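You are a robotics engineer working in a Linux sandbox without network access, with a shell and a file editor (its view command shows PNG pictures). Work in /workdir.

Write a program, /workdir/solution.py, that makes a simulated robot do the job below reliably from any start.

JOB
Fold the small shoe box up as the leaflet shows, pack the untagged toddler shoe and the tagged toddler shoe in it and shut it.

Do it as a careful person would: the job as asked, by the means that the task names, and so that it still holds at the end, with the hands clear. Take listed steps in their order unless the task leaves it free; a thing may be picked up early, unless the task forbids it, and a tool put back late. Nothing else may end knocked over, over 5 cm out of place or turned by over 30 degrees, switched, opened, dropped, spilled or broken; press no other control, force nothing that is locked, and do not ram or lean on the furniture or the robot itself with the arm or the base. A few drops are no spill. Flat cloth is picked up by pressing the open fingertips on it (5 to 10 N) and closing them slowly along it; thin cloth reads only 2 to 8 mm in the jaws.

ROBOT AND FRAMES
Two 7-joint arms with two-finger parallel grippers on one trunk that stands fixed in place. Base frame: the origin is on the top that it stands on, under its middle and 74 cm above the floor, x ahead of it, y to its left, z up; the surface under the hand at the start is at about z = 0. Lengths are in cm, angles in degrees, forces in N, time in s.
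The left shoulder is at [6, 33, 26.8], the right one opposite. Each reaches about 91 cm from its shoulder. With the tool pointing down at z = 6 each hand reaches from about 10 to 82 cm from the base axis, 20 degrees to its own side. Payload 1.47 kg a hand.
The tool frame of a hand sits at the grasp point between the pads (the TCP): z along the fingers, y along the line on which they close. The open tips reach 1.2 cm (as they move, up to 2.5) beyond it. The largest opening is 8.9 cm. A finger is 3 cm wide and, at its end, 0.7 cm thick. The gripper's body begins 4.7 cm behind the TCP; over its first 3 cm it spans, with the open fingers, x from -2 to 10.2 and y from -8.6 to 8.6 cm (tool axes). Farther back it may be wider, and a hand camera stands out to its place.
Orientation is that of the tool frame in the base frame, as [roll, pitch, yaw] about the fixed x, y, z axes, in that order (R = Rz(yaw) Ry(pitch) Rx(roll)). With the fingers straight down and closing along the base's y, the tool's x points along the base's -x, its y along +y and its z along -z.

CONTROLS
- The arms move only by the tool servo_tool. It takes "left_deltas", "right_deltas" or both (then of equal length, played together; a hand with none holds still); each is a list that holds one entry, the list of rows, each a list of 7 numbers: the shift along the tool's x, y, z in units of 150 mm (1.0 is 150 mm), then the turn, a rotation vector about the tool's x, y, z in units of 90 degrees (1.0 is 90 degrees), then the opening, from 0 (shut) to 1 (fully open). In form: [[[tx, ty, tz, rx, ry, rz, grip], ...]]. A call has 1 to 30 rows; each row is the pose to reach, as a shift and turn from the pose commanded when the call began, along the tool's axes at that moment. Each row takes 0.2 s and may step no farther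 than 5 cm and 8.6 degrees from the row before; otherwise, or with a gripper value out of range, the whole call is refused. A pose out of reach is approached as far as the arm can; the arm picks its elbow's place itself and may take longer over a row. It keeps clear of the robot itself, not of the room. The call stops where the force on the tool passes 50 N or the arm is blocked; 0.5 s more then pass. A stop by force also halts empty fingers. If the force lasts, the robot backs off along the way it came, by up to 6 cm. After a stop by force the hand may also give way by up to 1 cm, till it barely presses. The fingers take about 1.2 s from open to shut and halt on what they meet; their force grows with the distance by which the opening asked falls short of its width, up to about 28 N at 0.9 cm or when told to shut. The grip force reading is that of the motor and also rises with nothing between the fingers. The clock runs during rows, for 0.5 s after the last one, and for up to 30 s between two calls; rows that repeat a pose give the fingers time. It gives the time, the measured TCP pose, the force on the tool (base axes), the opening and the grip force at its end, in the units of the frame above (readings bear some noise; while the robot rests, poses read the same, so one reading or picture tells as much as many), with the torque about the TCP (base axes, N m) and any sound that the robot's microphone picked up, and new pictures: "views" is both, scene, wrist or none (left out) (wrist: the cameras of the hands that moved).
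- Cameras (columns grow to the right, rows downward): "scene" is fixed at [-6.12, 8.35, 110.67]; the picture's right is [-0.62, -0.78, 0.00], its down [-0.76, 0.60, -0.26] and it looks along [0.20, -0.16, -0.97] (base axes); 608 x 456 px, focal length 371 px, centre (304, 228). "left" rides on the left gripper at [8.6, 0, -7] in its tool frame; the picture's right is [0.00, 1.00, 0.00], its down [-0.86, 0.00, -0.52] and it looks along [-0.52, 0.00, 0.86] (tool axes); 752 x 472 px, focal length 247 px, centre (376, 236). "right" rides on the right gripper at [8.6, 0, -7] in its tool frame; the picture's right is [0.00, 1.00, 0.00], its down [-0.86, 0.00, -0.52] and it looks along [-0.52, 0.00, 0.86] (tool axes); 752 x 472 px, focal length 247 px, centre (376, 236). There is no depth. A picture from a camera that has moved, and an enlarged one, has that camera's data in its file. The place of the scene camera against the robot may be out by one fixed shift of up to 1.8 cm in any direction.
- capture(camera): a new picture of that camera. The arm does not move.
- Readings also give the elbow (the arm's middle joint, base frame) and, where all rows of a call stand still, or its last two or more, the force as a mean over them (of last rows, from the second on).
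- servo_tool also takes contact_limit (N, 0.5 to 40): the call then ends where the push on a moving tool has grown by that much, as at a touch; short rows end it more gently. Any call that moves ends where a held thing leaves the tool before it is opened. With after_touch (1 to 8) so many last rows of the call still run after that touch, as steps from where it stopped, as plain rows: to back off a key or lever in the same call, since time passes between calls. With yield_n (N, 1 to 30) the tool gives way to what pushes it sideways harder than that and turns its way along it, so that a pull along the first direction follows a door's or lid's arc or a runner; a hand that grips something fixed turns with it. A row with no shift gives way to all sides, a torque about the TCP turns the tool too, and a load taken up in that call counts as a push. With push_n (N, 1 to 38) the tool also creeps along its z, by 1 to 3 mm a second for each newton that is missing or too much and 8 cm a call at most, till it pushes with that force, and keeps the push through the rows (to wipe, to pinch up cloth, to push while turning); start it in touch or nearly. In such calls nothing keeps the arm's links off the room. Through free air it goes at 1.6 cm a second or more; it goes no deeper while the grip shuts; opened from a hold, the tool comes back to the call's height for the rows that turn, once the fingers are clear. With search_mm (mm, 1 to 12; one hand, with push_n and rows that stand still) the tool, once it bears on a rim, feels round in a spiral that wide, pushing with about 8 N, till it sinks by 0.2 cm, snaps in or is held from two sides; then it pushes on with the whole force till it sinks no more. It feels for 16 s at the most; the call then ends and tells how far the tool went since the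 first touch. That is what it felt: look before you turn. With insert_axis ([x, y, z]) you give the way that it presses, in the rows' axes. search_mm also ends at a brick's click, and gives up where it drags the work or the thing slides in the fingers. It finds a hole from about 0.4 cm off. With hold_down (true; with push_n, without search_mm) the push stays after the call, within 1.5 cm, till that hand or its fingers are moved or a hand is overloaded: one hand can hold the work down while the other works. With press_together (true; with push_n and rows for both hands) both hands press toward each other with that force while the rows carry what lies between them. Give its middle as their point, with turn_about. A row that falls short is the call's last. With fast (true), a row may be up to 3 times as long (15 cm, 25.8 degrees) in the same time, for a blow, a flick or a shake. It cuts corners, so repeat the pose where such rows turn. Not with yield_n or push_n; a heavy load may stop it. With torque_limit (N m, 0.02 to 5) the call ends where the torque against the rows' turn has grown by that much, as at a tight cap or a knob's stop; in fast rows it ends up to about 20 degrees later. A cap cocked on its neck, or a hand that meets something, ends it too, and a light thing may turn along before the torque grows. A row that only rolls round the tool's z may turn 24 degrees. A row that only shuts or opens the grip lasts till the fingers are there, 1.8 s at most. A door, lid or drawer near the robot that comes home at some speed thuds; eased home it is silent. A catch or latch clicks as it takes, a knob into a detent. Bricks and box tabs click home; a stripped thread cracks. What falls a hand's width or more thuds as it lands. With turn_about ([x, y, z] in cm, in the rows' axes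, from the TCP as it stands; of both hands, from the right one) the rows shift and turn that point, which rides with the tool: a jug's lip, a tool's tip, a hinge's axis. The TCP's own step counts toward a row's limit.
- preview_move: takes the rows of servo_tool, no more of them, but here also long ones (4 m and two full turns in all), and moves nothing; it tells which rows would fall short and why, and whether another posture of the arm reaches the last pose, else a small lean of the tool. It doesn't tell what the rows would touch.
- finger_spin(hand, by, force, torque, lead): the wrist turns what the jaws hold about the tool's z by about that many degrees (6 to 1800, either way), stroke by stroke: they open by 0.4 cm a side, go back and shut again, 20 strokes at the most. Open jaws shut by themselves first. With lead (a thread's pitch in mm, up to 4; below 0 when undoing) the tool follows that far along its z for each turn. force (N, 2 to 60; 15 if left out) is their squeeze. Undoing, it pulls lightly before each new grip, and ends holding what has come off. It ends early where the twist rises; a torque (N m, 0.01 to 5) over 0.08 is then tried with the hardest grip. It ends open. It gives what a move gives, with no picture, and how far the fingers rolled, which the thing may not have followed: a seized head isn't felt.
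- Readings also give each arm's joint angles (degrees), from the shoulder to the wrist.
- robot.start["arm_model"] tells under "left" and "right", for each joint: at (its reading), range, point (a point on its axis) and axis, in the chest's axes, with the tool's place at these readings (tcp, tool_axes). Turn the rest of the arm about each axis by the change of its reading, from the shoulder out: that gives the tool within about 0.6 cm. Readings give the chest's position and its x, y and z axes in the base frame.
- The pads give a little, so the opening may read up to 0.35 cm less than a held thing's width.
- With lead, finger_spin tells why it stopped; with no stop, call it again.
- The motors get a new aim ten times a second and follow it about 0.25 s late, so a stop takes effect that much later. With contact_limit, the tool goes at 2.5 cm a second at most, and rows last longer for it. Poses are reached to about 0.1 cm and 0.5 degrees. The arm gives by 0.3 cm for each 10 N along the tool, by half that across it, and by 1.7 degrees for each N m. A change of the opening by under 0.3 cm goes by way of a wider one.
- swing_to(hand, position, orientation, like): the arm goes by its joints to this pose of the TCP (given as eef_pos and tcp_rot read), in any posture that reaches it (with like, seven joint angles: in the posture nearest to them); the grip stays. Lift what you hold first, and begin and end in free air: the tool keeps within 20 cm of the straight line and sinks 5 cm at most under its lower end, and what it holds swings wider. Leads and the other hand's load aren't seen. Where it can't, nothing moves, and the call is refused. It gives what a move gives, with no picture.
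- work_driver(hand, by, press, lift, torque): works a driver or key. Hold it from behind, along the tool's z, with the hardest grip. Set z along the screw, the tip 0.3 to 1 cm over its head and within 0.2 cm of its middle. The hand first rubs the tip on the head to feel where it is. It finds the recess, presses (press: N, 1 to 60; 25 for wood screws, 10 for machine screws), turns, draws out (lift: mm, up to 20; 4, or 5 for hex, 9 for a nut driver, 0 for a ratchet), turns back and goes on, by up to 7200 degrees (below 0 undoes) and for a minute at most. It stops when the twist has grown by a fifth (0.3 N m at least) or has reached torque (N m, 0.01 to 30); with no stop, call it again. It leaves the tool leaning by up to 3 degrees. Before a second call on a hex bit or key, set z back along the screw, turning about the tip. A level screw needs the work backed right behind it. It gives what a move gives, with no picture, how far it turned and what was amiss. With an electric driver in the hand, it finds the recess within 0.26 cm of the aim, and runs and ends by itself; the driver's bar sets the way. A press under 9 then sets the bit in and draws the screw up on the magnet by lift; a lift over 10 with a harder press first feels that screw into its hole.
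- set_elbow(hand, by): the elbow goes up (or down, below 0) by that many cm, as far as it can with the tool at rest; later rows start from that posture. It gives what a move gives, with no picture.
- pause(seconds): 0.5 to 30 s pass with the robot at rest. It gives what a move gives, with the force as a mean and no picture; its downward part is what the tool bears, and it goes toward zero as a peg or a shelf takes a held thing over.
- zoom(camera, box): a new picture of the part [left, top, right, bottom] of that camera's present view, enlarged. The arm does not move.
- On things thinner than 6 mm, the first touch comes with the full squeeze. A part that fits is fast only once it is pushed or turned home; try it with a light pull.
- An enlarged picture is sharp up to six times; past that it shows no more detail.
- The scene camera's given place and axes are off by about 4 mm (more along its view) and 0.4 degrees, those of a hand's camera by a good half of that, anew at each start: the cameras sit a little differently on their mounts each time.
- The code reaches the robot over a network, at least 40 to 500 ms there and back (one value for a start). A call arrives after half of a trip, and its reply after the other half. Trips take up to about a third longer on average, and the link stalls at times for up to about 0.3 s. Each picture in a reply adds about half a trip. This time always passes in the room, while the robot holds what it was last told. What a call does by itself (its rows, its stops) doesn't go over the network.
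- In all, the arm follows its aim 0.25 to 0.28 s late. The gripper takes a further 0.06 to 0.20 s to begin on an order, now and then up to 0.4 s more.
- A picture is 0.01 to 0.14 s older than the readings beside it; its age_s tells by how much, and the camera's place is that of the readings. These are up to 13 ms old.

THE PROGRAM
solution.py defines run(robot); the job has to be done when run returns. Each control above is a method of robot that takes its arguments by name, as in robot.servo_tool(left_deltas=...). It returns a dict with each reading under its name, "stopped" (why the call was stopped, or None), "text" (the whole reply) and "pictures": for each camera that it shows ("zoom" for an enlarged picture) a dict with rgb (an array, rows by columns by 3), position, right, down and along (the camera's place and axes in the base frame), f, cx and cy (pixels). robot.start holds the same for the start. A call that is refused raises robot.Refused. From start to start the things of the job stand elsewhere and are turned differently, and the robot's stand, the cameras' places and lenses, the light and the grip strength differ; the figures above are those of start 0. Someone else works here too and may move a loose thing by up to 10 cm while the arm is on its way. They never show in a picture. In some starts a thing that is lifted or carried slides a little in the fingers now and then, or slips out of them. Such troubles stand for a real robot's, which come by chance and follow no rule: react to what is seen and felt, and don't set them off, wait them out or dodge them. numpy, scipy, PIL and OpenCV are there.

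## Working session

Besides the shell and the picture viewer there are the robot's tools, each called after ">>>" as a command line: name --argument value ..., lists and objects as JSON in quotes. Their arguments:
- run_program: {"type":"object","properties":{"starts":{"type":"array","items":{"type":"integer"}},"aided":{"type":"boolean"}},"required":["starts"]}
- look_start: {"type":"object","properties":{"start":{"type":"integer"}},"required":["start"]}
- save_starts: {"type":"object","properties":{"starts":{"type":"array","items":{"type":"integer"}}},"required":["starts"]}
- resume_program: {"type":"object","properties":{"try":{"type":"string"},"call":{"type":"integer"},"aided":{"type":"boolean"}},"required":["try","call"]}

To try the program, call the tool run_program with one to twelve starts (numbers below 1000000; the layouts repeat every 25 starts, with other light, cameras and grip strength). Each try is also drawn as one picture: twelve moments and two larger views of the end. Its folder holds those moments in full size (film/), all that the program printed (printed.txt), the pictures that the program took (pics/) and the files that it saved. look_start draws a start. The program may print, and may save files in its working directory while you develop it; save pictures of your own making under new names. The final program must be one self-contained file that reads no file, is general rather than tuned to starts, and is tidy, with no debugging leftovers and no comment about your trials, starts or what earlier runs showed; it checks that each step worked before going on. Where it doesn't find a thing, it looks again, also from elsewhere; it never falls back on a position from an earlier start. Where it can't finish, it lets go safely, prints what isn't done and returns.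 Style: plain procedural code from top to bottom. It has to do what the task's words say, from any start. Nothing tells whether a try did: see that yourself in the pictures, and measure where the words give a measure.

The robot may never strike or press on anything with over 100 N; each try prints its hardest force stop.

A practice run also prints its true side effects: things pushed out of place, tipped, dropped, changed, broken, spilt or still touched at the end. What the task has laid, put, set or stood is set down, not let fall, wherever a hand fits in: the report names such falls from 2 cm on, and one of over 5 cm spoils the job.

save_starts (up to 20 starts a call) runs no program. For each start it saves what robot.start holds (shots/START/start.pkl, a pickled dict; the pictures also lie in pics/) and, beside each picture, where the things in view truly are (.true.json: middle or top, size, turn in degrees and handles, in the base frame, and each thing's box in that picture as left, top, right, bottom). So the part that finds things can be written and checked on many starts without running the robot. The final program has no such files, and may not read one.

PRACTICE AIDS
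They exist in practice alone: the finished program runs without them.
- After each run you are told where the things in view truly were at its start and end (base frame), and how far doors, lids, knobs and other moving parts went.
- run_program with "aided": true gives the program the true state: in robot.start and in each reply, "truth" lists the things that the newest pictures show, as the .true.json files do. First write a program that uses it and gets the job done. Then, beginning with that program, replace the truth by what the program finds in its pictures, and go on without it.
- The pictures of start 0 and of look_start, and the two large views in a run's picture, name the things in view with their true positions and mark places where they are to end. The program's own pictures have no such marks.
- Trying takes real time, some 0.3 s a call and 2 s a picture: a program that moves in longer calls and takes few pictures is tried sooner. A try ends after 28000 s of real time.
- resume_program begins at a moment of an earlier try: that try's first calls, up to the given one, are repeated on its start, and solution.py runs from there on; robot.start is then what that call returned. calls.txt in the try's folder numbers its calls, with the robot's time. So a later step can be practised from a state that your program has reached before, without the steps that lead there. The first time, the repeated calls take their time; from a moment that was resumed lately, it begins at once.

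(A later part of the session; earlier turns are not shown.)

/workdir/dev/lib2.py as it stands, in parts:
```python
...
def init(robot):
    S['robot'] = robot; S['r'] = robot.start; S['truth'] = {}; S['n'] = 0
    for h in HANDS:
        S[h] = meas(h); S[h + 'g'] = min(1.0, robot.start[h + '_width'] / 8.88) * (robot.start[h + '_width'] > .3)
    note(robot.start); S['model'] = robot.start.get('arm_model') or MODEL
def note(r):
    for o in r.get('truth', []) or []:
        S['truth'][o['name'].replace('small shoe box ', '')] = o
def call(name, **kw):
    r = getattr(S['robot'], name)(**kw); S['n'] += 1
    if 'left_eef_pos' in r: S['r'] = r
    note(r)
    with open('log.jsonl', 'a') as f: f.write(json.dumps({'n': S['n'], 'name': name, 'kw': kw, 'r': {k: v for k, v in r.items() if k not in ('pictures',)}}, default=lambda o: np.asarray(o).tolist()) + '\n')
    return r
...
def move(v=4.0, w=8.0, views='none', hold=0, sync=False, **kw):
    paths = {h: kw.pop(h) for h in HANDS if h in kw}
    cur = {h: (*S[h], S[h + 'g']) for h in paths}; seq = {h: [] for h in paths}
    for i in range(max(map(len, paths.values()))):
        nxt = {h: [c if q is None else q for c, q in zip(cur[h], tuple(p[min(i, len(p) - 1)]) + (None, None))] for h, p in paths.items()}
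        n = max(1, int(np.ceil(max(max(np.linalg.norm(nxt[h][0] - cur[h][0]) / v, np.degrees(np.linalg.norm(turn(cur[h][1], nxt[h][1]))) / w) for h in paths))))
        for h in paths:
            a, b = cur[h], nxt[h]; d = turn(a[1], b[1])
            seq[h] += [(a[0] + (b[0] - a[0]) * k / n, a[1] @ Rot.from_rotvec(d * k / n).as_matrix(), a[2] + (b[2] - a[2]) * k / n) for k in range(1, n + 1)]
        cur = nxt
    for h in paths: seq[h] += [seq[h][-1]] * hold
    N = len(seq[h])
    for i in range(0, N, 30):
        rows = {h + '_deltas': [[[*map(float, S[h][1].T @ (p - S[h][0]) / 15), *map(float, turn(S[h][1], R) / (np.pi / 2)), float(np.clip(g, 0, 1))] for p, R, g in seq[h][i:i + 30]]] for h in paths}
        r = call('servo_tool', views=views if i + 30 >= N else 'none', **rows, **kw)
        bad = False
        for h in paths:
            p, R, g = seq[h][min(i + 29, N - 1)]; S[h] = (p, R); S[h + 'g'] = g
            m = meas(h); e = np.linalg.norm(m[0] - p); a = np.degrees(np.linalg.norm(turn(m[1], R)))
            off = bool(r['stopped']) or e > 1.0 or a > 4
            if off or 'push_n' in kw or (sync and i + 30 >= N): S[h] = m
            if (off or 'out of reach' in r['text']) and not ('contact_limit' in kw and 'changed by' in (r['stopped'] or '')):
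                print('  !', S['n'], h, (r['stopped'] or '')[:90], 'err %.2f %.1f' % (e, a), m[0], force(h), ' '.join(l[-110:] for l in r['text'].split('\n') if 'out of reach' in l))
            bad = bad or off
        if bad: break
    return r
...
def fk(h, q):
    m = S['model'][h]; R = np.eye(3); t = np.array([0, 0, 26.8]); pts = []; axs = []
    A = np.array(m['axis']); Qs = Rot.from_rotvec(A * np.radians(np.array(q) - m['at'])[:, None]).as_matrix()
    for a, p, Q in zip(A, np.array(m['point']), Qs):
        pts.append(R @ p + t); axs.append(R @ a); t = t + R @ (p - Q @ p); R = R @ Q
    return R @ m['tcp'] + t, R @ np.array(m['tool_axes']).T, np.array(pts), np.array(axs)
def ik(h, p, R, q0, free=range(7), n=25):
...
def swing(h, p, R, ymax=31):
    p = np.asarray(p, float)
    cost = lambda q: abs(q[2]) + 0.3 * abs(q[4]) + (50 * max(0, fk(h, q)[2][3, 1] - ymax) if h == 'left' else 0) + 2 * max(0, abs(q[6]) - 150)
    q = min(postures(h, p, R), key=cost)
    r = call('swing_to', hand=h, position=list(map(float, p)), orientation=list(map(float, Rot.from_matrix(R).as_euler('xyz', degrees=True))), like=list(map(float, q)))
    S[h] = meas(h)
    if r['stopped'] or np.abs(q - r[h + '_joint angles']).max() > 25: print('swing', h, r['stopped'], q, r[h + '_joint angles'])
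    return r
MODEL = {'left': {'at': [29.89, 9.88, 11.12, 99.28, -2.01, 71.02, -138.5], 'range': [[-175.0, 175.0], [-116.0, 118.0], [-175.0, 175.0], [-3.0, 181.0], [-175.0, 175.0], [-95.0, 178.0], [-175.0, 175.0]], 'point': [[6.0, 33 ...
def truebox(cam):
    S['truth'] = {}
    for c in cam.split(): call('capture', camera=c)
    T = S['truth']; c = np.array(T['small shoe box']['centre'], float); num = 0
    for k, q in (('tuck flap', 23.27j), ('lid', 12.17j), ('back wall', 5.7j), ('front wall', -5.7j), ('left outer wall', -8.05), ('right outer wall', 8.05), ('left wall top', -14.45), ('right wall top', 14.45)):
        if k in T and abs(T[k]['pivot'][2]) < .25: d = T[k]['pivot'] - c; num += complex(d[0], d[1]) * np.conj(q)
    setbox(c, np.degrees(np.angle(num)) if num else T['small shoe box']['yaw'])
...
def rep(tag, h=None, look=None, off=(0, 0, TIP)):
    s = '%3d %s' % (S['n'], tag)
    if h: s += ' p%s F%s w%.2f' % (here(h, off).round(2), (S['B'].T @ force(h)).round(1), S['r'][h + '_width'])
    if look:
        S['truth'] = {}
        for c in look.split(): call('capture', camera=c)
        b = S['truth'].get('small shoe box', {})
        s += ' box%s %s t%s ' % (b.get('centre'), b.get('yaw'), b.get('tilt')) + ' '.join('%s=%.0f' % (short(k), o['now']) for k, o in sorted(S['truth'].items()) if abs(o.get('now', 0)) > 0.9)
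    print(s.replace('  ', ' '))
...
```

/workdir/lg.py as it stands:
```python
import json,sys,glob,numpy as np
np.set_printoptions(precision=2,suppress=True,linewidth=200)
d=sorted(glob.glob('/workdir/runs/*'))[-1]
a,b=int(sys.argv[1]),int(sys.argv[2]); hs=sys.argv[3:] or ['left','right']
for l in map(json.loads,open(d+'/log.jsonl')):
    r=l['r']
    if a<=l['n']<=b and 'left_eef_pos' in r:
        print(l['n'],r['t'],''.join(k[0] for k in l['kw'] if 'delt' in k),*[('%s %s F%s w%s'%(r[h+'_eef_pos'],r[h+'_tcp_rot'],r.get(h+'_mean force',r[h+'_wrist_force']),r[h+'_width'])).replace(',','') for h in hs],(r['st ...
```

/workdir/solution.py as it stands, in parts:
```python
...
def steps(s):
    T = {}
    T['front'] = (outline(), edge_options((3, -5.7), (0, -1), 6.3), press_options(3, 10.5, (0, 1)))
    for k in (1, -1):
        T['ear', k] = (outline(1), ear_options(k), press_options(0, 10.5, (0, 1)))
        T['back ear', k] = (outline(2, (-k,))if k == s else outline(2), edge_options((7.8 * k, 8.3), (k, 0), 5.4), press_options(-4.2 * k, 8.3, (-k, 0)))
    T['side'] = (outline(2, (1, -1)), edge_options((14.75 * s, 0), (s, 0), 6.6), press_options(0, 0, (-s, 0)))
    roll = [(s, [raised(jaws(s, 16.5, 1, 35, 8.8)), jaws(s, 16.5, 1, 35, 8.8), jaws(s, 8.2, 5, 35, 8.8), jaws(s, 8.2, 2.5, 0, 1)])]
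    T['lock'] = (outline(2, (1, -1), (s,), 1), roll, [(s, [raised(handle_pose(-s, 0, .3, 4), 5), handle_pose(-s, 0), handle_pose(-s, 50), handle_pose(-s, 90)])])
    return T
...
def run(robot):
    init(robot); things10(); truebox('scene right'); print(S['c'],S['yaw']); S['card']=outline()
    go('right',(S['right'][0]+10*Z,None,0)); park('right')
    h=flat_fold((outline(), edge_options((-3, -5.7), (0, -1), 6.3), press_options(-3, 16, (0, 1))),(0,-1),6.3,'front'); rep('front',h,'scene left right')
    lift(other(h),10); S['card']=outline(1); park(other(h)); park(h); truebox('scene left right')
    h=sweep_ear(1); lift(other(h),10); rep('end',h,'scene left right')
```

```bash
cd /workdir
cd dev; cat > a_base.py <<'E'
import cv2
import numpy as np
from scipy.spatial.transform import Rotation as Rot

S = {}                      # everything the program knows at the moment
HANDS = ('left', 'right')
TIP = 2.43                  # shut fingertips beyond the TCP
OPEN = 8.88


class Stuck(Exception):
    """The job cannot be carried on."""


# ---------------------------------------------------------------- geometry

def A(*v):
    return np.array(v, float)


X, Y, Z = np.eye(3)


def cos(a):
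    return np.cos(np.radians(a))


def sin(a):
    return np.sin(np.radians(a))


def norm(v):
    return np.linalg.norm(v, axis=-1, keepdims=True)


def dot(a, b):
    return (a * b).sum(-1, keepdims=True)


def unit(v):
    return np.asarray(v, float) / (norm(v) + 1e-9)


def square(v, z):
    return unit(v - dot(v, z) * z)


def wrap(a):
    return (a + 180) % 360 - 180


def rot(axis, deg):
    return Rot.from_rotvec(np.radians(deg)[..., None] * unit(axis)).as_matrix()


def frame(z, x):
    z = unit(z)
    x = square(np.asarray(x, float), z)
    return np.column_stack([x, np.cross(z, x), z])


def turn(Ra, Rb):
    return Rot.from_matrix(Ra.T @ Rb).as_rotvec()


def tip(g):
    """How far the fingertips reach beyond the TCP at the opening g."""
    return -3.2 + np.sqrt(5.7 ** 2 - (g * OPEN / 2 - .85) ** 2)


# ---------------------------------------------------------------- robot calls

def other(h):
    return HANDS[h == 'left']


def measured(h):
    r = S['reply']
    return A(*r[h + '_eef_pos']), Rot.from_euler('xyz', r[h + '_tcp_rot'], degrees=True).as_matrix()


def joints(h):
    return A(*S['reply'][h + '_joint angles'])


def force(h):
    return A(*S['reply'].get(h + '_mean force', S['reply'][h + '_wrist_force']))


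def width(h):
    return S['reply'][h + '_width']


def call(name, **kw):
    r = getattr(S['robot'], name)(**kw)
    if 'left_eef_pos' in r:
        S['reply'] = r
    return r


def go(h, *path, v=4., w=8., hold=0, sync=False, **kw):
    """Lead a hand through poses (position, axes, opening; None keeps a value), v cm and w degrees
    a row. True if it arrived."""
    rows, a = [], S[h]
    for goal in path:
        b = [old if new is None else new for old, new in zip(a, (*goal, None, None))]
        d = turn(a[1], b[1])
        n = int(max(np.linalg.norm(b[0] - a[0]) / v, np.degrees(np.linalg.norm(d)) / w)) + 1
        rows += [(a[0] + (b[0] - a[0]) * t, a[1] @ Rot.from_rotvec(d * t).as_matrix(), a[2] + (b[2] - a[2]) * t)
                 for t in np.arange(1, n + 1) / n]
        a = b
    rows += rows[-1:] * hold
    for i in range(0, len(rows), 30):
        p0, R0, _ = S[h]
        deltas = [[*(R0.T @ (p - p0) / 15).tolist(), *(turn(R0, R) / (np.pi / 2)).tolist(), float(np.clip(g, 0, 1))]
                  for p, R, g in rows[i:i + 30]]
        r = call('servo_tool', views='none', **{h + '_deltas': [deltas]}, **kw)
        S[h] = aim = rows[i:i + 30][-1]
        p, R = measured(h)
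        short = bool(r['stopped']) or 'as far as the arm can' in r['text']
        if short or 'push_n' in kw or (sync and i + 30 >= len(rows)):
            S[h] = p, R, aim[2]
        if short:
            return False
    return True


def grip(h, g, hold=2):
    go(h, (None, None, g), hold=hold)


def lift(h, dz):
    return go(h, (S[h][0] + dz * Z,), hold=1, sync=True)
E
cat > b_plan.py <<'E'


# ---------------------------------------------------------------- the blank
# Box frame: u across the base, v toward the lid, z up. A place is (x, y, yaw) of that frame.

def mirrored(*half):
    return A(*half, *[(-u, v) for u, v in half[::-1]])


# name: (parent, point on the crease, outward direction, outline when flat)
PANELS = {
    'base': (None, (0, 0), (1, 0), mirrored((8.05, -5.7), (8.05, 5.7))),
    'front': ('base', (0, -5.7), (0, -1), mirrored((7.85, -12), (7.85, -5.7))),
    'back': ('base', (0, 5.7), (0, 1), mirrored((7.85, 5.7), (7.85, 12.17))),
    'lid': ('back', (0, 12.17), (0, 1), mirrored((7.25, 12.17), (7.25, 23.27))),
    'tuck': ('lid', (0, 23.27), (0, 1), mirrored((7, 23.27), (7, 27.6), (5.2, 29.4))),
}
for s in (1, -1):
    EAR = A((7.8, 5.85), (13.2, 5.85), (13.2, 10.3), (11.4, 11.75), (7.8, 11.75))
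    PANELS['front ear', s] = 'front', (7.8 * s, 0), (s, 0), EAR * (s, -1)
    PANELS['back ear', s] = 'back', (7.8 * s, 0), (s, 0), EAR * (s, 1)
    PANELS['wing', s] = 'lid', (7.25 * s, 0), (s, 0), A((7.25, 12.5), (10.8, 14.2), (12.95, 17.2), (12.95, 21.1), (7.25, 22.9)) * (s, 1)
    for name, parent, u0, u1, v in (('outer', 'base', 8.05, 14.45, 5.82), ('top', ('outer', s), 14.45, 15.05, 5.82), ('inner', ('top', s), 15.05, 21.35, 5.45)):
        PANELS[name, s] = parent, (u0 * s, 0), (s, 0), A((u0, -v), (u1, -v), (u1, v), (u0, v)) * (s, 1)


def panels(fold):
    """The corners of each panel in the box frame, with the creases at the angles in fold."""
    moved, out = {None: (np.eye(3), .09 * Z)}, {}
    for name, (parent, point, way, outline) in PANELS.items():
        R, t = moved[parent]
        Q, point = rot(A(way[1], -way[0], 0), fold.get(name, 0)), A(*point, 0)
        R, t = moved[name] = R @ Q, t + R @ (point - Q @ point)
        out[name] = outline @ R[:, :2].T + t
    return out


def card_points(*folds):
    pts = []
    for fold in folds:
        for corners in panels(fold).values():
            for a, b in zip(corners, np.roll(corners, 1, 0)):
                pts += [*np.linspace(a, b, int(np.linalg.norm(a - b) / 3) + 2), (a + b) / 4 + corners.mean(0) / 2]
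    pts = A(*pts)
    return pts[np.unique(np.round(pts / 1.5), axis=0, return_index=True)[1]]


def placed(places, p, R=None):
    """Box-frame points p (and axes R) at each of the places."""
    B = rot(Z, places[:, 2])
    P = places[:, None] * (1, 1, 0) + p @ np.swapaxes(B, 1, 2)
    return P if R is None else (P, B[:, None] @ R)


def world(q, place=None):
    place = S['place'] if place is None else place
    B = rot(Z, place[2])
    return place * (1, 1, 0) + B @ q[0], B @ q[1], q[2]


def pose(point, R, g=0, on=None):
    """The pose that puts a point of the tool (the middle between the tips by default) at this point."""
    return A(*point) - R @ (tip(g) * Z if on is None else on), R, g


def raised(q, dz=9):
    return q[0] + dz * Z, q[1], q[2]


# ---------------------------------------------------------------- room for the arms

SHOULDER = {'left': A(6, 33, 26.8), 'right': A(6, -33, 26.8)}
# Spheres (x, y, z, radius in the tool frame) round the fingers, gripper, camera and wrist
BALLS = A((0, 0, .5, 1.8), (0, 3.2, -3.6, 2), (0, -3.2, -3.6, 2), (.4, 2.3, -7.5, 3.3), (.4, -2.3, -7.5, 3.3),
          (0, 1.3, -12.5, 4), (0, -1.3, -12.5, 4), (-4.3, 0, -10.2, 2.3), (9.2, 0, -8.3, 2.4), (5.8, 0, -11, 1.3),
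          (0, 0, -18.5, 4.2), (0, 0, -24.7, 4.8))
RADII = np.r_[BALLS[:, 3], 5, 5, 5, 5.5, 8, 6.5]      # then four on the forearm, the elbow and the upper arm
WRIST, ELBOW = 12, 16
CORNER = A(-40, -90, 0)
GRID = np.stack(np.meshgrid(np.arange(130), np.arange(190), indexing='ij'), -1) + CORNER[:2]
PLACES = np.stack(np.meshgrid(np.arange(12, 47, 2.), np.arange(-20, 45, 2.), np.arange(-180, 180, 10.)), -1).reshape(-1, 3)


def distances(mask):
    outside, inside = (cv2.distanceTransform(m.astype(np.uint8), cv2.DIST_L2, 5) for m in (~mask, mask))
    return outside - inside - .5 + mask


def disc(x, y, r):
    return norm(GRID - (x, y))[..., 0] - r


def field(things):
    """Distance to the nearest of the things (footprint distances, height) on a 1 cm grid."""
    out = np.full((130, 190, 70), 99, np.float32)
    for d, top in things:
        d, up = d[..., None], np.arange(70) - top
        out = np.minimum(out, np.where(up > 0, np.hypot(np.maximum(d, 0), up), d), dtype=np.float32)
    return out


def set_room(things):
    S['loose'] = field(things)
    S['room'] = np.minimum(S['loose'], field([(disc(0, 0, 5.5), 200), (disc(5, 0, 5.5), 10)]))


def gap(P, name='room'):
    i = np.clip(P - CORNER + .5, 0, (129, 189, 69)).astype(int)
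    return S[name][i[..., 0], i[..., 1], i[..., 2]]


def base_gap(P):
    return np.hypot(np.hypot(P[..., 0] - 6, np.abs(P[..., 1]) - 33), np.maximum(P[..., 2] - 30, 0)) - 6.8


def card_room(places, pts):
    """Flat card slides under the robot's feet; raised card has to keep off them."""
    high = placed(places, pts[pts[:, 2] > .6])
    return np.minimum(gap(placed(places, pts), 'loose').min(1), np.minimum(gap(high), base_gap(high)).min(1, initial=99))


def arm_balls(h, P, R, g, elbow, wrist):
    b = BALLS[:, :3].copy()
    b[:3] += g * A((0, 0, -1), (0, 3.6, -2.2), (0, -3.6, -2.2))
    links = [wrist + (elbow - wrist) * t for t in (0, .25, .5, .75, 1)] + [(elbow + SHOULDER[h]) / 2]
    return np.concatenate([P[..., None, :] + b @ np.swapaxes(R, -1, -2), np.stack(links, -2)], -2)


def free_room(balls):
    bases = (base_gap(balls[..., :14, :]) - RADII[:14]).min(-1)
    return np.minimum(np.minimum((gap(balls) - RADII).min(-1), bases), S['wall'] - 12 - balls[..., ELBOW, 1])


def apart(a, b):
    d = norm(a[..., 1:, None, :] - b[..., None, 1:, :])[..., 0] - RADII[1:, None] - RADII[1:]
    return d.min((-1, -2))


def reach(h, P, R, g, swivel):
    """Margin, wrist roll and body spheres of an arm at tool poses, its elbow swung out by swivel."""
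    z = R[..., 2]
    flange = P - 24.68 * z - SHOULDER[h]
    m = square(flange * (1, 1, 0), z)
    for _ in range(4):
        wrist = flange - 7.6 * m
        D, a = norm(wrist), unit(wrist)
        n = square(Z, a)
        n = n * cos(swivel) + np.cross(a, n) * sin(swivel)
        upper = np.arccos(np.clip((D * D - 346.5) / (59.54 * D), -1, 1))
        fore = np.arccos(np.clip((D * D + 346.5) / (70.22 * D), -1, 1)) + .2225
        f = a * np.cos(fore) - n * np.sin(fore)
        f = f - dot(f, z) * z
        m = square(f * np.sign(dot(f, m)) + .15 * m, z)
    balls = arm_balls(h, P, R, g, SHOULDER[h] + 29.77 * (a * np.cos(upper) + n * np.sin(upper)), SHOULDER[h] + wrist)
    roll = np.arctan2(dot(m, R[..., 1]), dot(m, R[..., 0]))[..., 0]
    return np.minimum(np.minimum(D - 14.5, 63 - D)[..., 0], free_room(balls)), roll, balls


def path_room(h, P, R, g, swivel):
    """The same over paths (the last axis but the coordinates), on which the wrist cannot flip."""
    m, roll, balls = reach(h, P, R, g, swivel)
    roll = np.degrees(np.abs(np.unwrap(roll))).max(-1)
    return np.minimum(np.minimum(m.min(-1), (170 - roll) / 5), 3) - abs(swivel) / 40, balls


def ways(h, places, options):
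    """For each option (what, key poses) and swivel: margins and body spheres at the places."""
    out = []
    for option in options:
        keys = option[1]
        P, R = placed(places, A(*[q[0] for q in keys]), A(*[q[1] for q in keys]))
        out += [(*path_room(h, P, R, max(q[2] for q in keys), swivel), (h, *option, swivel)) for swivel in (0, -30, 30)]
    return out


def judge(step, places):
    """The best margin of a step (card, options of the working hand, of the holding hand) at each
    place, and the ways of the two hands that give it."""
    card, work, aid = step
    limit = card_room(places, card) + 1.5
    best, how = np.full(len(places), -99.), np.empty(len(places), object)
    ok = np.flatnonzero(limit > 0)
    for h in HANDS:
        helpers = ways(other(h), places[ok], aid)
        for m, balls, way in ways(h, places[ok], work):
            for m2, balls2, way2 in helpers or [(m, None, None)]:
                both = np.minimum(np.minimum(m, m2), limit[ok])
                k = np.flatnonzero(both > np.maximum(best[ok], -2))
                both = both[k]
                if aid:
                    both = np.minimum(both, apart(balls[k], balls2[k, -1:]).min(1))
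                up = both > best[ok[k]]
                best[ok[k[up]]] = both[up]
                how[ok[k[up]]] = dict(work=way, aid=way2)
    return best, how


# ---------------------------------------------------------------- moving the arms through the room

def forward(h, q):
    """Tool pose, and points on and directions of the joint axes, at joint angles q."""
    m = S['model'][h]
    R, t, points, axes = np.broadcast_to(np.eye(3), (*q.shape[:-1], 3, 3)), 26.8 * Z, [], []
    for k in range(7):
        p, Q = A(*m['point'][k]), rot(m['axis'][k], q[..., k] - m['at'][k])
        points.append(R @ p + t)
        axes.append(R @ A(*m['axis'][k]))
        t, R = t + (R @ (p - Q @ p)[..., None])[..., 0], R @ Q
    return R @ A(*m['tcp']) + t, R @ A(*m['tool_axes']).T, A(*points), A(*axes)


def posture(h, p, R, swivel):
    balls = reach(h, p, R, 0, swivel)[2]
    wrist = balls[WRIST] - SHOULDER[h]
    low, high = A(*S['model'][h]['range']).T
    found = []
    for roll in (-110, 110):
        q = A(-np.sign(SHOULDER[h][1]) * np.degrees(np.arctan2(wrist[1], wrist[0])), 0, 0, 120, 0, 60, roll)
        for weight in [1] * 25 + [1e-3] * 10:
            P, Q, points, axes = forward(h, q)
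            e = np.r_[(p - P) / 30, Rot.from_matrix(R @ Q.T).as_rotvec(), weight * (balls[ELBOW] - points[3]) / 30]
            J = np.vstack([np.cross(axes, P - points).T / 30, axes.T,
                           weight * np.cross(axes, points[3] - points).T / 30 * (np.arange(7) < 3)])
            d = np.linalg.solve(J.T @ J + 1e-3 * np.eye(7), J.T @ e)
            q = np.clip(q + np.degrees(d) * min(1, .4 / (np.abs(d).max() + 1e-9)), low + 1, high - 1)
        found.append((np.linalg.norm(e[:6]) * 100 + (abs(q[2]) + abs(q[4])) / 90, tuple(q)))
    return A(*min(found)[1])


def body(h, q):
    P, R, points, _ = forward(h, q)
    return arm_balls(h, P, R, S[h][2], points[3], points[5])


def posture_room(h, q):
    b = body(h, q)
    card = placed(S['place'][None], card_points(S['fold']))[0]
    card = card[card[:, 2] > 1]
    near = norm(b[..., :WRIST, None, :] - card)[..., 0].min(-1, initial=99) - RADII[:WRIST]
    return np.min([free_room(b), near.min(-1), (b[..., 2] - RADII).min(-1) - 2, apart(b, body(other(h), joints(other(h))))], 0)


def transfer(h, goal, swivel=0):
    """Take a hand by its joints to a pose in free air, round whatever is in the way."""
    if abs(goal[2] - S[h][2]) > .01:
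        grip(h, goal[2], 0)
    q0, q1 = joints(h), posture(h, goal[0], goal[1], swivel)
    low, high = A(*S['model'][h]['range']).T
    enough = min(2.5, *posture_room(h, A(q0, q1))) - .3
    random = np.random.default_rng(0)
    best = -99, None
    for spread in (0, 10, 20, 20, 30, 30, 40, 40):
        via = np.linspace(q0, q1, 4) + random.normal(0, spread, (40 if spread else 1, 4, 7)) * A(0, 1, 1, 0)[:, None]
        via[:, 1:3] = np.clip(via[:, 1:3], np.maximum(low + 3, (-180, -70, -180, 30, -100, 0, -180)), high - 8)
        t = np.linspace(0, 1, 9)[:, None]
        q = via[:, :3, None] * (1 - t) + via[:, 1:, None] * t
        room = np.minimum(posture_room(h, q.reshape(-1, 7)).reshape(len(via), -1).min(1), enough)
        k = np.argmax(room - 1e-4 * np.abs(np.diff(via, axis=1)).sum((1, 2)))
        if room[k] > best[0]:
            best = room[k], via[k, 1:] if spread or np.abs(q1 - q0).max() > 90 else [q1]
        if room[k] >= enough:
            break
    if best[0] < min(enough, 0) - 1:
        raise Stuck('no free way for the %s arm' % h)
    for q in best[1]:
        p, R = forward(h, q)[:2]
        r = call('swing_to', hand=h, position=p.tolist(), like=q.tolist(),
                 orientation=Rot.from_matrix(R).as_euler('xyz', degrees=True).tolist())
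        S[h] = *measured(h), goal[2]
        if r['stopped']:
            raise Stuck('the %s arm met something' % h)
E
cat > c_steps.py <<'E'


# ---------------------------------------------------------------- hand poses in the box frame

def lowest(R):
    """The lowest corner of the shut fingertips."""
    return A(-1.5 * np.sign(round(R[2, 0], 3)), -.7 * np.sign(round(R[2, 1], 3)), TIP)


def press_options(spots, away, lean=15):
    d, out = A(*away, 0), []
    for u, v in spots:
        for x in (d, np.cross(Z, d), -np.cross(Z, d)):
            R = frame(-Z * cos(lean) - d * sin(lean), x)
            q = pose((u, v, 0), R, 0, lowest(R))
            out.append((q, [raised(q), q]))
    return out


def edge_options(crease, way, length):
    """The narrow side of the upright fingers against a flap's edge, r from its crease and z high."""
    out = []
    for roll in (1, -1):
        def at(r, z, R=frame(-Z, roll * A(*way, 0)), on=A(-1.5 * roll, 0, TIP)):
            return pose(A(*crease, z) + A(*way, 0) * r, R, 0, on)
        out.append((at, [at(length + .8, 10), at(length + .8, 0), at(-4.3, .8), at(0, 10)]))
    return out


def ear_pose(s, a, R, z=1.6, r=4.):
    n = A(s * sin(a), -cos(a), 0)
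    return pose(A(7.8 * s, -5.65, z) + r * A(s * cos(a), sin(a), 0) + n * (.1 + abs(n[0]) + 1.5 * abs(n[1])), R)


def ear_options(s):
    return [(R, [raised(ear_pose(s, -30, R)), *[ear_pose(s, a, R) for a in (-30, 90, 180)]]) for R in (frame(-Z, Y), frame(-Z, -Y))]


def pinch_options(points, along):
    return [(q, [raised(q, 6), q]) for p in points for k in (1, -1) for q in [pose(p, frame(-Z, k * A(*along, 0)), .4)]]


# ---------------------------------------------------------------- basic moves

def rest(h):
    transfer(h, (A(28, np.sign(SHOULDER[h][1]) * 24, 34), frame(-Z, X), S[h][2]))


def approach(way):
    h, what, keys, swivel = way
    transfer(h, world(keys[0]), swivel)
    go(h, world(keys[0]), hold=1, sync=True)
    return h, what


def press(way, push=22):
    h, q = approach(way)
    go(h, world(raised(q, .8)), hold=1, sync=True)
    go(h, world(raised(q, .1)), v=.25)
    go(h, (None,), hold=7, push_n=push, hold_down=True)


def unpress(h):
    lift(h, 3)
    lift(h, 7)


def lift_edge(way, outward, length):
    """Raise a flat flap to about 35 degrees by its edge, with the finger well under it."""
    h, local = approach(way)

    def at(r, z):
        return world(local(r, z))
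    go(h, at(length + .8, .6), hold=1, sync=True)
    go(h, at(length + .6, .2), v=.2, hold=1, sync=True)
    for r in length - .5 - .35 * np.arange(4):
        go(h, at(r + .9, -.02), at(r + .5, -.06), at(r, -.06), at(r, .45), v=.15, hold=3)
        push = force(h) @ rot(Z, S['place'][2]) @ A(*outward, 0)
        if push > 2.5:
            break
        go(h, at(r + .9, .4), at(r + .6, 0), v=.4)
    r += (push - 5.5) / 15
    go(h, *[at((r + a / 250) * cos(a), (r + a / 250) * sin(a)) for a in range(10, 41, 5)], v=.25, hold=2)
    go(h, at(length + .8, .7 * length), at(length + .8, .3), at(length + .4, .15), v=1.5, hold=1)
    go(h, at(length - .4, .15), at(.92 * length - .45, .17 * length), at(.86 * length - .3, .3 * length), v=.25, hold=1)
    return h, at


def fold_over(how, outward, length, top, r=4.3):
    """Fold a flat flap right over, so that it springs back to about upright."""
    press(how['aid'])
    h, at = lift_edge(how['work'], outward, length)

    def arc(r, a):
        return at(r * cos(a), r * sin(a))
    go(h, *[arc(r, a) for a in np.linspace(42, top, 13)], v=.8, hold=6)
    rep('top', h)
    go(h, arc(r, 140), arc(r + .3, 110), arc(r + 1.5, 70), at(2, 9), v=1.5, hold=1, sync=True)
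    unpress(other(h))


def sweep_ear(how, s, top=172):
    press(how['aid'])
    h, R = approach(how['work'])
    go(h, world(ear_pose(s, -30, R)), hold=1, sync=True)
    go(h, *[world(ear_pose(s, a, R)) for a in range(-20, 91, 10)], v=.8, hold=1)
    rep('90', h, 'scene ' + h)
    go(h, *[world(ear_pose(s, a, R)) for a in np.linspace(100, top, 8)], v=.8, hold=6)
    rep('top', h, 'scene ' + h)
    go(h, *[world(ear_pose(s, a, R)) for a in (150, 130, 110, 90, 70)], world(raised(ear_pose(s, 70, R))), v=1.5, hold=1, sync=True)
    unpress(other(h))


def legs(start, ends, n=9):
    """Straight ways of the box from one place to others."""
    d = np.c_[ends[:, :2] - start[:2], wrap(ends[:, 2] - start[2])]
    return start + d[:, None] * np.linspace(0, 1, n)[:, None]


def drag_room(options, start, ends):
    """Margin of dragging the box from start to each of the ends, and the way of the hand for it."""
    path = legs(start, ends).reshape(-1, 3)
    card = card_room(path, card_points(S['fold'])).reshape(len(ends), -1)
    limit = card.min(1) - min(card[0, 0], 0) + 1.5
    best, how = np.full(len(ends), -99.), np.empty(len(ends), object)
    for h in HANDS:
        for q, keys in options:
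            P, R = placed(path, q[0][None], q[1][None])
            for swivel in (0, -30, 30):
                m = np.minimum(limit, path_room(h, P.reshape(len(ends), -1, 3), R.reshape(len(ends), -1, 3, 3), q[2], swivel)[0])
                up = m > best
                best[up], how[up] = m[up], dict(work=(h, q, keys, swivel))
    return best, how


def drag(way, end):
    rest(other(way[0]))
    h, q = approach(way)
    go(h, world(q), hold=1)
    grip(h, 0)
    go(h, *[world((*q[:2], 0), place) for place in legs(S['place'], end[None])[0]], v=1.5, w=4, hold=1)
    S['place'] = end
    grip(h, q[2])
    lift(h, 7)


def arrange(steps, handles):
    """Bring the box to where the first of the steps can be done, and as many after it as may be."""
    m, how = judge(steps[0], S['place'][None])
    if m[0] < 1:
        places = PLACES[card_room(PLACES, steps[0][0]) > -.5]
        m = judge(steps[0], places)[0]
        places, m = places[m > 0], m[m > 0]
        room, drags = drag_room(handles, S['place'], places)
        score = going = np.minimum(np.minimum(m, room + 1), 2.5)
        for step in steps[1:]:
            k = going > 1
            going = np.where(k, going, 0)
            going[k] = np.clip(judge(step, places[k])[0], 0, going[k])
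            score = score + going
        k = np.argmax(score - np.abs(np.diff(legs(S['place'], places, 2), axis=1))[:, 0] @ (.01, .01, .003))
        print('drag', S['place'], places[k], len(places), m[k], room[k], score[k])
        drag(drags[k]['work'], places[k])
        look()
        m, how = judge(steps[0], S['place'][None])
    print('margin', m, *[(w[0], w[3]) for w in how[0].values() if w])
    return how[0]
E
cat > z_debug.py <<'E'


import json
np.set_printoptions(precision=2, suppress=True, linewidth=200)
exec([l for l in open('/workdir/dev/lib2.py') if l.startswith('MODEL')][0]) if False else None
_call, _go = call, go
def note(r):
    for o in r.get('truth', []) or []: S['truth'][o['name'].replace('small shoe box ', '')] = o
def call(name, **kw):
    r = _call(name, **kw); S['n'] = S.get('n', 0) + 1; note(r)
    with open('log.jsonl', 'a') as f: f.write(json.dumps({'n': S['n'], 'name': name, 'kw': kw, 'r': {k: v for k, v in r.items() if k not in ('pictures',)}}, default=lambda o: np.asarray(o).tolist()) + '\n')
    return r
def go(h, *path, **kw):
    ok = _go(h, *path, **kw)
    if not ok and 'contact_limit' not in kw:
        r = S['reply']; print('  !', S['n'], h, (r['stopped'] or '')[:90], measured(h)[0], force(h), ' '.join(l[-110:] for l in r['text'].split('\n') if 'out of reach' in l))
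    return ok
def init(robot):
    S.update(robot=robot, reply=robot.start, truth={}, n=0, model=robot.start.get('arm_model') or MODEL); note(robot.start); S.setdefault('fold', {})
    for h in HANDS: S[h] = *measured(h), min(1., width(h) / OPEN) * (width(h) > .3)
def look(cam='scene left right'):
    S['truth'] = {}
    for c in cam.split(): call('capture', camera=c)
    T = S['truth']; c = np.array(T['small shoe box']['centre'], float); num = 0
    for k, q in (('tuck flap', 23.27j), ('lid', 12.17j), ('back wall', 5.7j), ('front wall', -5.7j), ('left outer wall', -8.05), ('right outer wall', 8.05), ('left wall top', -14.45), ('right wall top', 14.45)):
        if k in T and abs(T[k]['pivot'][2]) < .25: d = T[k]['pivot'] - c; num += complex(d[0], d[1]) * np.conj(q)
    S['place'] = A(*c[:2], np.degrees(np.angle(num)) if num else T['small shoe box']['yaw']); rep('look', shown=True)
def here(h):
    p, R = measured(h); return rot(Z, S['place'][2]).T @ (p + R[:, 2] * tip(min(1, width(h) / OPEN)) - S['place'] * (1, 1, 0))
def short(k): return ''.join(w[0] for w in k.split()) if k != 'lid' else 'lid'
def rep(tag, h=None, look=None, shown=False):
    s = '%3d %s' % (S['n'], tag)
    if h: s += ' p%s F%s w%.2f' % (here(h).round(2), (force(h) @ rot(Z, S['place'][2])).round(1), width(h))
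    if look:
        S['truth'] = {}
        for c in look.split(): call('capture', camera=c)
    if look or shown:
        b = S['truth'].get('small shoe box', {})
        s += ' box%s %s t%s ' % (b.get('centre'), b.get('yaw'), b.get('tilt')) + ' '.join('%s=%.0f' % (short(k), o['now']) for k, o in sorted(S['truth'].items()) if abs(o.get('now', 0)) > 1.5)
    print(s.replace('  ', ' '))
def true_room(T, wall):
    def rect(o):
        d = (GRID - o['centre'][:2]) @ rot(Z, o['yaw'])[:2, :2]
        return (np.abs(d) <= A(*o['size'][:2]) / 2).all(-1)
    set_room([(distances(rect(o)), o['centre'][2] + o['size'][2] / 2) for o in T] + [(60.5 - GRID[..., 0], 200)]); S['wall'] = wall
def room10():
    true_room([dict(centre=[48.7, -33.7, 13.3], yaw=-96, size=[42, 19.3, 26.5]), dict(centre=[54.7, 41.5, 11], yaw=-92, size=[18, 14, 7.3]),
               dict(centre=[35.4, 30.7, 2.6], yaw=63, size=[4.6, 11.6, 5.1]), dict(centre=[19.4, -31.1, 2.6], yaw=52, size=[4.6, 11.6, 5.1])], 59)
E
sed -i '/^exec/d' z_debug.py; grep '^MODEL' lib2.py >> z_debug.py
cat > m2.sh <<'E'
#!/bin/bash
cd /workdir/dev; cat a_base.py b_plan.py c_steps.py z_debug.py "$@" > /workdir/solution.py; python3 -m py_compile /workdir/solution.py
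E
chmod +x m2.sh
cat > e16.py <<'E'
def run(robot):
    init(robot); room10(); S['fold']={'front':82}; look('scene right')
    handles=pinch_options([(4,-5.7,3.3),(-4,-5.7,3.3)],(1,0))
    unpress('left')
    card=card_points(S['fold'])
    ears={s:(card,ear_options(s),press_options([(0,10.5),(0,17)],(0,1))) for s in (1,-1)}
    backs={s:(card,edge_options((7.8*s,8.3),(s,0),5.4),press_options([(-4.2*s,8.3)],(-s,0))) for s in (1,-1)}
    for s in (1,-1):
        how=arrange([ears[s],ears[-s],backs[1],backs[-1]],handles)
        for h in HANDS: rest(h)
        sweep_ear(how,s); S['fold']['front ear',s]=90; look()
    for s in (1,-1):
        how=arrange([backs[s],backs[-s]],handles)
        for h in HANDS: rest(h)
        fold_over(how,(s,0),5.4,168,3.8); S['fold']['back ear',s]=90; look()
E
./m2.sh e16.py; grep -n "" /workdir/runs/025_start10/calls.txt | sed -n 68,76p | cut -c1-100
```

```text
68:68 105.2 s servo_tool
69:69 110.1 s servo_tool
70:70 112.9 s servo_tool
71:71 113.1 s capture
72:72 113.3 s capture
73:73 113.4 s capture
74:74 115.0 s servo_tool
75:75 116.9 s swing_to
76:76 117.9 s servo_tool
```

>>> resume_program --try "025_start10" --call 70 --aided true

```text
start 10: the program crashed; ended at 229 s after 75 calls; force stops 1, the hardest at 50 N; side effects: none; picture: runs/026_start10/film.png
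truly, at the start (base frame, cm): small shoe box middle [17.3, 7.3, 0.1], turned -100.0 degrees; untagged toddler shoe middle [35.4, 30.7, 2.6], turned 63.0 degrees; small shoe box inside top [17.7, 7.3, 0.2], turned -100.0 degrees; tagged toddler shoe middle [19.4, -31.1, 2.6], turned 52.0 degrees; small shoe box tuck flap middle [43.0, 2.8, 0.1], turned to -0.0 degrees (shut 90.0, open 0.0); small shoe box right lid wing middle [33.1, -5.3, 0.1], turned to 0.0 degrees (shut 90.0, open 0.0); small shoe box lid middle [34.7, 4.3, 0.1], turned to -0.0 degrees (shut 90.0, open 0.0); box leaflet middle [48.7, -33.7, 13.3], turned -96.0 degrees; small shoe box right back ear middle [24.1, -4.4, 0.1], turned to 0.0 degrees (shut 90.0, open 0.0); small shoe box left lid wing middle [36.5, 13.7, 0.1], turned to 0.0 degrees (shut 90.0, open 0.0); packed blue carton middle [54.7, 41.5, 11.0], turned -92.0 degrees; small shoe box back wall middle [26.1, 5.8, 0.1], turned to -0.0 degrees (shut 90.0, open 0.0); small shoe box left back ear middle [27.7, 16.0, 0.1], turned to 0.0 degrees (shut 90.0, open 0.0); packed blue carton middle [54.5, 42.0, 3.7], turned -87.0 degrees; small shoe box left inner wall middle [20.5, 25.2, 0.1], turned to 0.0 degrees (shut 90.0, open 0.0); small shoe box right outer wall middle [15.3, -3.8, 0.1], turned to -0.0 degrees (shut 90.0, open 0.0)
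truly, at the end (base frame, cm): small shoe box middle [32.5, 2.3, 0.1], turned -96.0 degrees; untagged toddler shoe middle [35.4, 30.7, 2.6], turned 63.0 degrees; small shoe box inside top [32.9, 2.3, 0.2], turned -96.0 degrees; tagged toddler shoe middle [19.4, -31.1, 2.6], turned 52.0 degrees; small shoe box left front ear middle [26.8, 13.3, 3.0], turned to 2.0 degrees (shut 90.0, open 0.0); small shoe box back wall middle [41.4, 1.5, 0.1], turned to -0.0 degrees (shut 90.0, open 0.0); small shoe box lid middle [50.1, 0.6, 0.1], turned to 0.0 degrees (shut 90.0, open 0.0); small shoe box left back ear middle [42.2, 11.8, 0.1], turned to 0.5 degrees (shut 90.0, open 0.0); small shoe box left lid wing middle [51.2, 10.3, 0.2], turned to 1.1 degrees (shut 90.0, open 0.0); small shoe box front wall middle [25.7, 3.0, 3.0], turned to 67.8 degrees (shut 90.0, open 0.0); small shoe box left outer wall middle [33.6, 13.6, 0.1], turned to 0.0 degrees (shut 90.0, open 0.0); small shoe box left wall top middle [33.9, 17.0, 0.1], turned to -0.0 degrees (shut 90.0, open 0.0); small shoe box left inner wall middle [34.3, 20.4, 0.1], turned to -0.0 degrees (shut 90.0, open 0.0); small shoe box right back ear middle [40.2, -8.8, 0.1], turned to 0.2 degrees (shut 90.0, open 0.0); small shoe box right lid wing middle [49.3, -9.0, 0.1], turned to 0.8 degrees (shut 90.0, open 0.0); small shoe box tuck flap middle [58.5, -0.2, 0.1], turned to 0.6 degrees (shut 90.0, open 0.0)
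truly, parts that move: small shoe box tuck flap turns from 90 (shut) to 0 (open) degrees: -0 at the start, -0 to 0.6 on the way, 0.6 at the end; small shoe box right lid wing turns from 90 (shut) to 0 (open) degrees: 0 at the start, 0 to 0.8 on the way, 0.8 at the end; small shoe box lid turns from 90 (shut) to 0 (open) degrees: -0 at the start, -0 to 0.7 on the way, 0 at the end; small shoe box right back ear turns from 90 (shut) to 0 (open) degrees: 0 at the start, 0 to 0.3 on the way, 0.2 at the end; small shoe box left lid wing turns from 90 (shut) to 0 (open) degrees: 0 at the start, 0 to 1.2 on the way, 1.1 at the end; small shoe box back wall turns from 90 (shut) to 0 (open) degrees: -0 at the start, -1.1 to 0.6 on the way, -0 at the end; small shoe box left back ear turns from 90 (shut) to 0 (open) degrees: 0 at the start, 0 to 0.5 on the way, 0.5 at the end; small shoe box left inner wall turns from 90 (shut) to 0 (open) degrees: 0 at the start, 0 to 0 on the way, -0 at the end
 2 look box[23.9, 8.2, 0.1] -97.0 t0 fw=82 lfe=-11 rfe=-11
drag [ 23.9    8.2  -97.22] [ 26.   4. -90.] 987 3.0 2.0 5.0
 18 look box[26.1, 4.1, 0.1] -90.0 t0 fw=82 lfe=-11 rfe=-11
margin [3.] ('left', 0) ('right', 0)
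 34 90 p[ 8.95 -1.69 1.8 ] F[ 1.3 -0.5 -0.2] w0.00 box[26.1, 4.3, 0.1] -90.0 t0 fw=92 rfe=97
 37 top p[ 4.15 -3.27 1.64] F[0.1 0.3 0.1] w0.00 box[26.2, 4.4, 0.1] -90.0 t0 fw=74 rfe=163
 45 look box[26.1, 4.4, 0.1] -90.0 t0 fw=74 rfe=89
margin [2.35] ('right', 0) ('left', 0)
  ! 63 right stopped in row 4 (left hand): the force on the tool passed its limit at 50 N (the readings [15.92 15.11  4.81] [-0.7 -1.2 -0.8] 
 64 90 p[-9.  -1.73 1.7 ] F[ 0. -0.6 0.1] w0.00 box[31.2, 1.9, 0.1] -91.0 t0 fw=89 lfe=6 rfe=89
 67 top p[-4.13 -3.45 1.65] F[ 0.2 -0.1 0. ] w0.00 box[31.8, 1.3, 0.1] -90.0 t0 fw=72 lfe=2 rfe=89
 75 look box[32.5, 2.3, 0.1] -96.0 t0 fw=68 lfe=2 rfe=89
Traceback (most recent call last):
  File "solution.py", line 632, in run
    how=arrange([backs[s],backs[-s]],handles)
  File "solution.py", line 558, in arrange
    room, drags = drag_room(handles, S['place'], places)
                  ~~~~~~~~~^^^^^^^^^^^^^^^^^^^^^^^^^^^^^
  File "solution.py", line 527, in drag_room
    card = card_room(path, card_points(S['fold'])).reshape(len(ends), -1)
ValueError: cannot reshape array of size 0 into shape (0,newaxis)
```

```bash
cd /workdir; python3 lg.py 52 64; python3 - <<'E'
import json
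for l in map(json.loads,open('/workdir/runs/026_start10/log.jsonl')):
    if l['n'] in (61,62,63): print(l['r']['text'][:700],'\n')
E
```

```text
52 195.4  [34.92 17.39 30.08] [-178.4 5.0 28.7] F[0.6 -0.6 0.2] w0.0 [27.99 -24.05 33.98] [180.0 0.0 0.0] F[-0.5 -0.5 -0.5] w0.0 
53 196.8  [40.24 10.48 22.59] [-171.8 6.3 59.0] F[0.8 0.1 -0.4] w0.0 [27.99 -24.06 33.98] [180.0 0.0 0.0] F[0.7 -0.2 -0.4] w0.0 
54 198.3  [43.07 4.28 11.51] [-164.9 0.0 89.8] F[0.4 0.0 -0.5] w0.0 [27.99 -24.06 33.98] [180.0 0.0 0.0] F[0.5 0.3 0.5] w0.0 
55 199.3 l [43.05 4.3 11.54] [-165.0 0.1 89.7] F[0.1 1.1 -0.1] w0.0 [27.99 -24.05 33.98] [180.0 0.0 0.0] F[0.5 0.9 -0.6] w0.0 
56 200.8 l [42.97 4.41 3.19] [-165.0 0.1 89.7] F[0.9 0.4 0.4] w0.0 [27.99 -24.04 33.98] [180.0 0.0 0.1] F[0.3 0.8 -0.2] w0.0 
57 202.0 l [43.22 4.29 2.76] [-165.0 0.1 89.7] F[0.4 0.4 0.4] w0.0 [27.99 -24.04 33.98] [180.0 0.0 0.1] F[0.3 0.0 0.3] w0.0 
58 204.2 l [43.2 4.29 2.53] [-165.1 -0.1 89.8] F[-3.53 5.42 20.15] w0.0 [27.98 -24.04 33.98] [180.0 0.0 0.1] F[-0.08 0.06 -0.22] w0.0 
59 206.6  [43.2 4.28 2.53] [-165.1 -0.1 89.8] F[-4.7 5.4 22.8] w0.0 [30.62 -11.35 36.54] [168.0 5.2 -18.9] F[-0.7 0.0 0.4] w0.0 
60 208.3  [43.21 4.27 2.53] [-165.1 -0.1 89.8] F[-4.5 4.5 23.8] w0.0 [27.39 -12.48 23.18] [161.6 -28.6 6.2] F[0.2 0.8 0.0] w0.0 
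61 210.3  [43.21 4.27 2.53] [-165.2 -0.1 89.8] F[-3.8 4.8 23.1] w0.0 [16.85 14.8 13.03] [180.0 0.0 -0.2] F[-0.1 -0.1 0.3] w0.0 
62 211.4 r [43.21 4.26 2.53] [-165.2 -0.1 89.8] F[-4.6 6.0 23.4] w0.0 [16.82 14.76 13.04] [-179.9 0.0 -0.2] F[-0.3 -0.5 -0.6] w0.0 
63 212.9 r [43.63 3.98 2.65] [-165.8 0.3 89.7] F[-0.1 0.2 0.9] w0.0 [15.92 15.11 4.81] [-179.9 0.2 0.7] F[-0.7 -1.2 -0.8] w0.0 stopped in row 4 (left hand): 
64 218.1 r [43.66 3.96 2.65] [-165.9 0.3 89.7] F[-0.1 0.1 1.3] w0.0 [24.41 13.4 4.14] [-179.9 0.1 0.0] F[-0.6 0.0 0.1] w0.0 
t: 210.3
left_eef_pos: [43.21, 4.27, 2.53]
left_tcp_rot: [-165.2, -0.1, 89.8]
left_wrist_force: [-3.8, 4.8, 23.1]
left_still pressing with: 22
left_wrist_torque: [0.13, 0.19, -0.05]
left_width: 0.0
left_gripper_force: 23.0
left_joint angles: [33.8, 26.7, 0.7, 115.8, 10.3, 50.3, 116.8]
left_elbow: [20.82, 22.74, 50.74]
right_eef_pos: [16.85, 14.8, 13.03]
right_tcp_rot: [180.0, 0.0, -0.2]
right_wrist_force: [-0.1, -0.1, 0.3]
right_wrist_torque: [-0.01, -0.02, -0.02]
right_width: 0.0
right_gripper_force: 22.5
right_joint angles: [74.5, 10.7, 2.8, 120.8, -0.7, 48.4, 77.9]
right_elbow: [8.69, -22.89, 54.64]
chest position: [-0.0, 0.01, 26.81]
chest axes: [[1.0, 0.0, 0.0003], [0.0, 1.0, 0.0], [-0. 

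t: 211.4
left_eef_pos: [43.21, 4.26, 2.53]
left_tcp_rot: [-165.2, -0.1, 89.8]
left_wrist_force: [-4.6, 6.0, 23.4]
left_still pressing with: 22
left_wrist_torque: [0.12, 0.17, -0.02]
left_width: 0.0
left_gripper_force: 22.5
left_joint angles: [33.8, 26.7, 0.7, 115.8, 10.3, 50.3, 116.8]
left_elbow: [20.82, 22.74, 50.74]
right_eef_pos: [16.82, 14.76, 13.04]
right_tcp_rot: [-179.9, 0.0, -0.2]
right_wrist_force: [-0.3, -0.5, -0.6]
right_wrist_torque: [0.02, 0.0, 0.0]
right_width: 0.0
right_gripper_force: 22.2
right_joint angles: [74.5, 10.6, 2.8, 120.9, -0.7, 48.4, 77.9]
right_elbow: [8.69, -22.81, 54.48]
right joints allow a turn about the tool's z of: [100.0, -260.0]
chest position: [-0.0, 0.01 

t: 212.9
left_eef_pos: [43.63, 3.98, 2.65]
left_tcp_rot: [-165.8, 0.3, 89.7]
left_wrist_force: [-0.1, 0.2, 0.9]
left_wrist_torque: [0.02, 0.03, 0.01]
left_width: 0.0
left_gripper_force: 22.9
left_joint angles: [33.9, 26.8, 0.7, 115.4, 10.2, 49.8, 116.8]
left_elbow: [20.82, 22.74, 50.74]
right_eef_pos: [15.92, 15.11, 4.81]
right_tcp_rot: [-179.9, 0.2, 0.7]
right_wrist_force: [-0.7, -1.2, -0.8]
right_wrist_torque: [0.02, 0.01, -0.02]
right_width: 0.0
right_gripper_force: 22.7
right_joint angles: [74.7, 20.1, 3.6, 123.6, -1.8, 36.3, 78.8]
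right_elbow: [9.6, -18.52, 52.35]
right joints allow a turn about the tool's z of: [130.0, -290.0]
chest position: [0.01, 0.01, 26.81]
chest axes: [[1.0, 0.0, 
```

```bash
cd /workdir
cd dev; python3 - <<'E'
s=open('c_steps.py').read()
a=s.index('def press_options'); b=s.index('def edge_options')
s=s[:a]+'''def press_options(away, *spots):
    """Shut fingertips holding the card down at spots (u, v, lean of the hand away from the work)."""
    d, out = A(*away, 0), []
    for u, v, lean in spots:
        for x in (d, np.cross(Z, d), -np.cross(Z, d)):
            R = frame(-Z * cos(lean) - d * sin(lean), x)
            q = pose((u, v, 0), R, 0, lowest(R))
            out.append((q, [raised(q), q]))
    return out


'''+s[b:]
a=s.index('def press(way'); b=s.index('def unpress')
s=s[:a]+'''def bear_down(h, push=20):
    for _ in range(4):
        missing = push - force(h)[2]
        if missing > 3:
            go(h, (S[h][0] - missing / 30 * Z,), v=.25, hold=2)


def press(way):
    h, q = approach(way)
    go(h, world(raised(q, .8)), hold=1, sync=True)
    go(h, world(q), v=.25, hold=2)
    bear_down(h)


'''+s[b:]
s=s.replace("    r += (push - 5.5) / 15\n","    r += (push - 5.5) / 15\n    print('catch',r,push,force(other(h)))\n    bear_down(other(h))\n")
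s=s.replace("go(h, world(ear_pose(s, -30, R)), hold=1, sync=True)","go(h, world(ear_pose(s, -30, R)), v=2, hold=1, sync=True)")
s=s.replace("    rep('90', h, 'scene ' + h)\n","").replace("rep('top', h, 'scene ' + h)","rep('top', h); print(force(other(h)))")
open('c_steps.py','w').write(s)
E
cat > e16.py <<'E'
def run(robot):
    init(robot); room10(); S['fold']={'front':82,('front ear',1):90}; look('scene right')
    handles=pinch_options([(4,-5.7,3.3),(-4,-5.7,3.3)],(1,0))
    card=card_points(S['fold'])
    ears={s:(card,ear_options(s),press_options((0,1),(0,17,0),(0,10.5,15),(0,17,15))) for s in (1,-1)}
    backs={s:(card,edge_options((7.8*s,8.3),(s,0),5.4),press_options((-s,0),(-13*s,4,0),(-5*s,8.3,22),(-13*s,4,15))) for s in (1,-1)}
    for s in (-1,):
        how=arrange([ears[s],backs[1],backs[-1]],handles)
        for h in HANDS: rest(h)
        sweep_ear(how,s); S['fold']['front ear',s]=90; look()
    for s in (1,-1):
        how=arrange([backs[s],backs[-s]],handles)
        for h in HANDS: rest(h)
        fold_over(how,(s,0),5.4,166,3.8); S['fold']['back ear',s]=90; look()
E
./m2.sh e16.py
```

```text
(no output)
```

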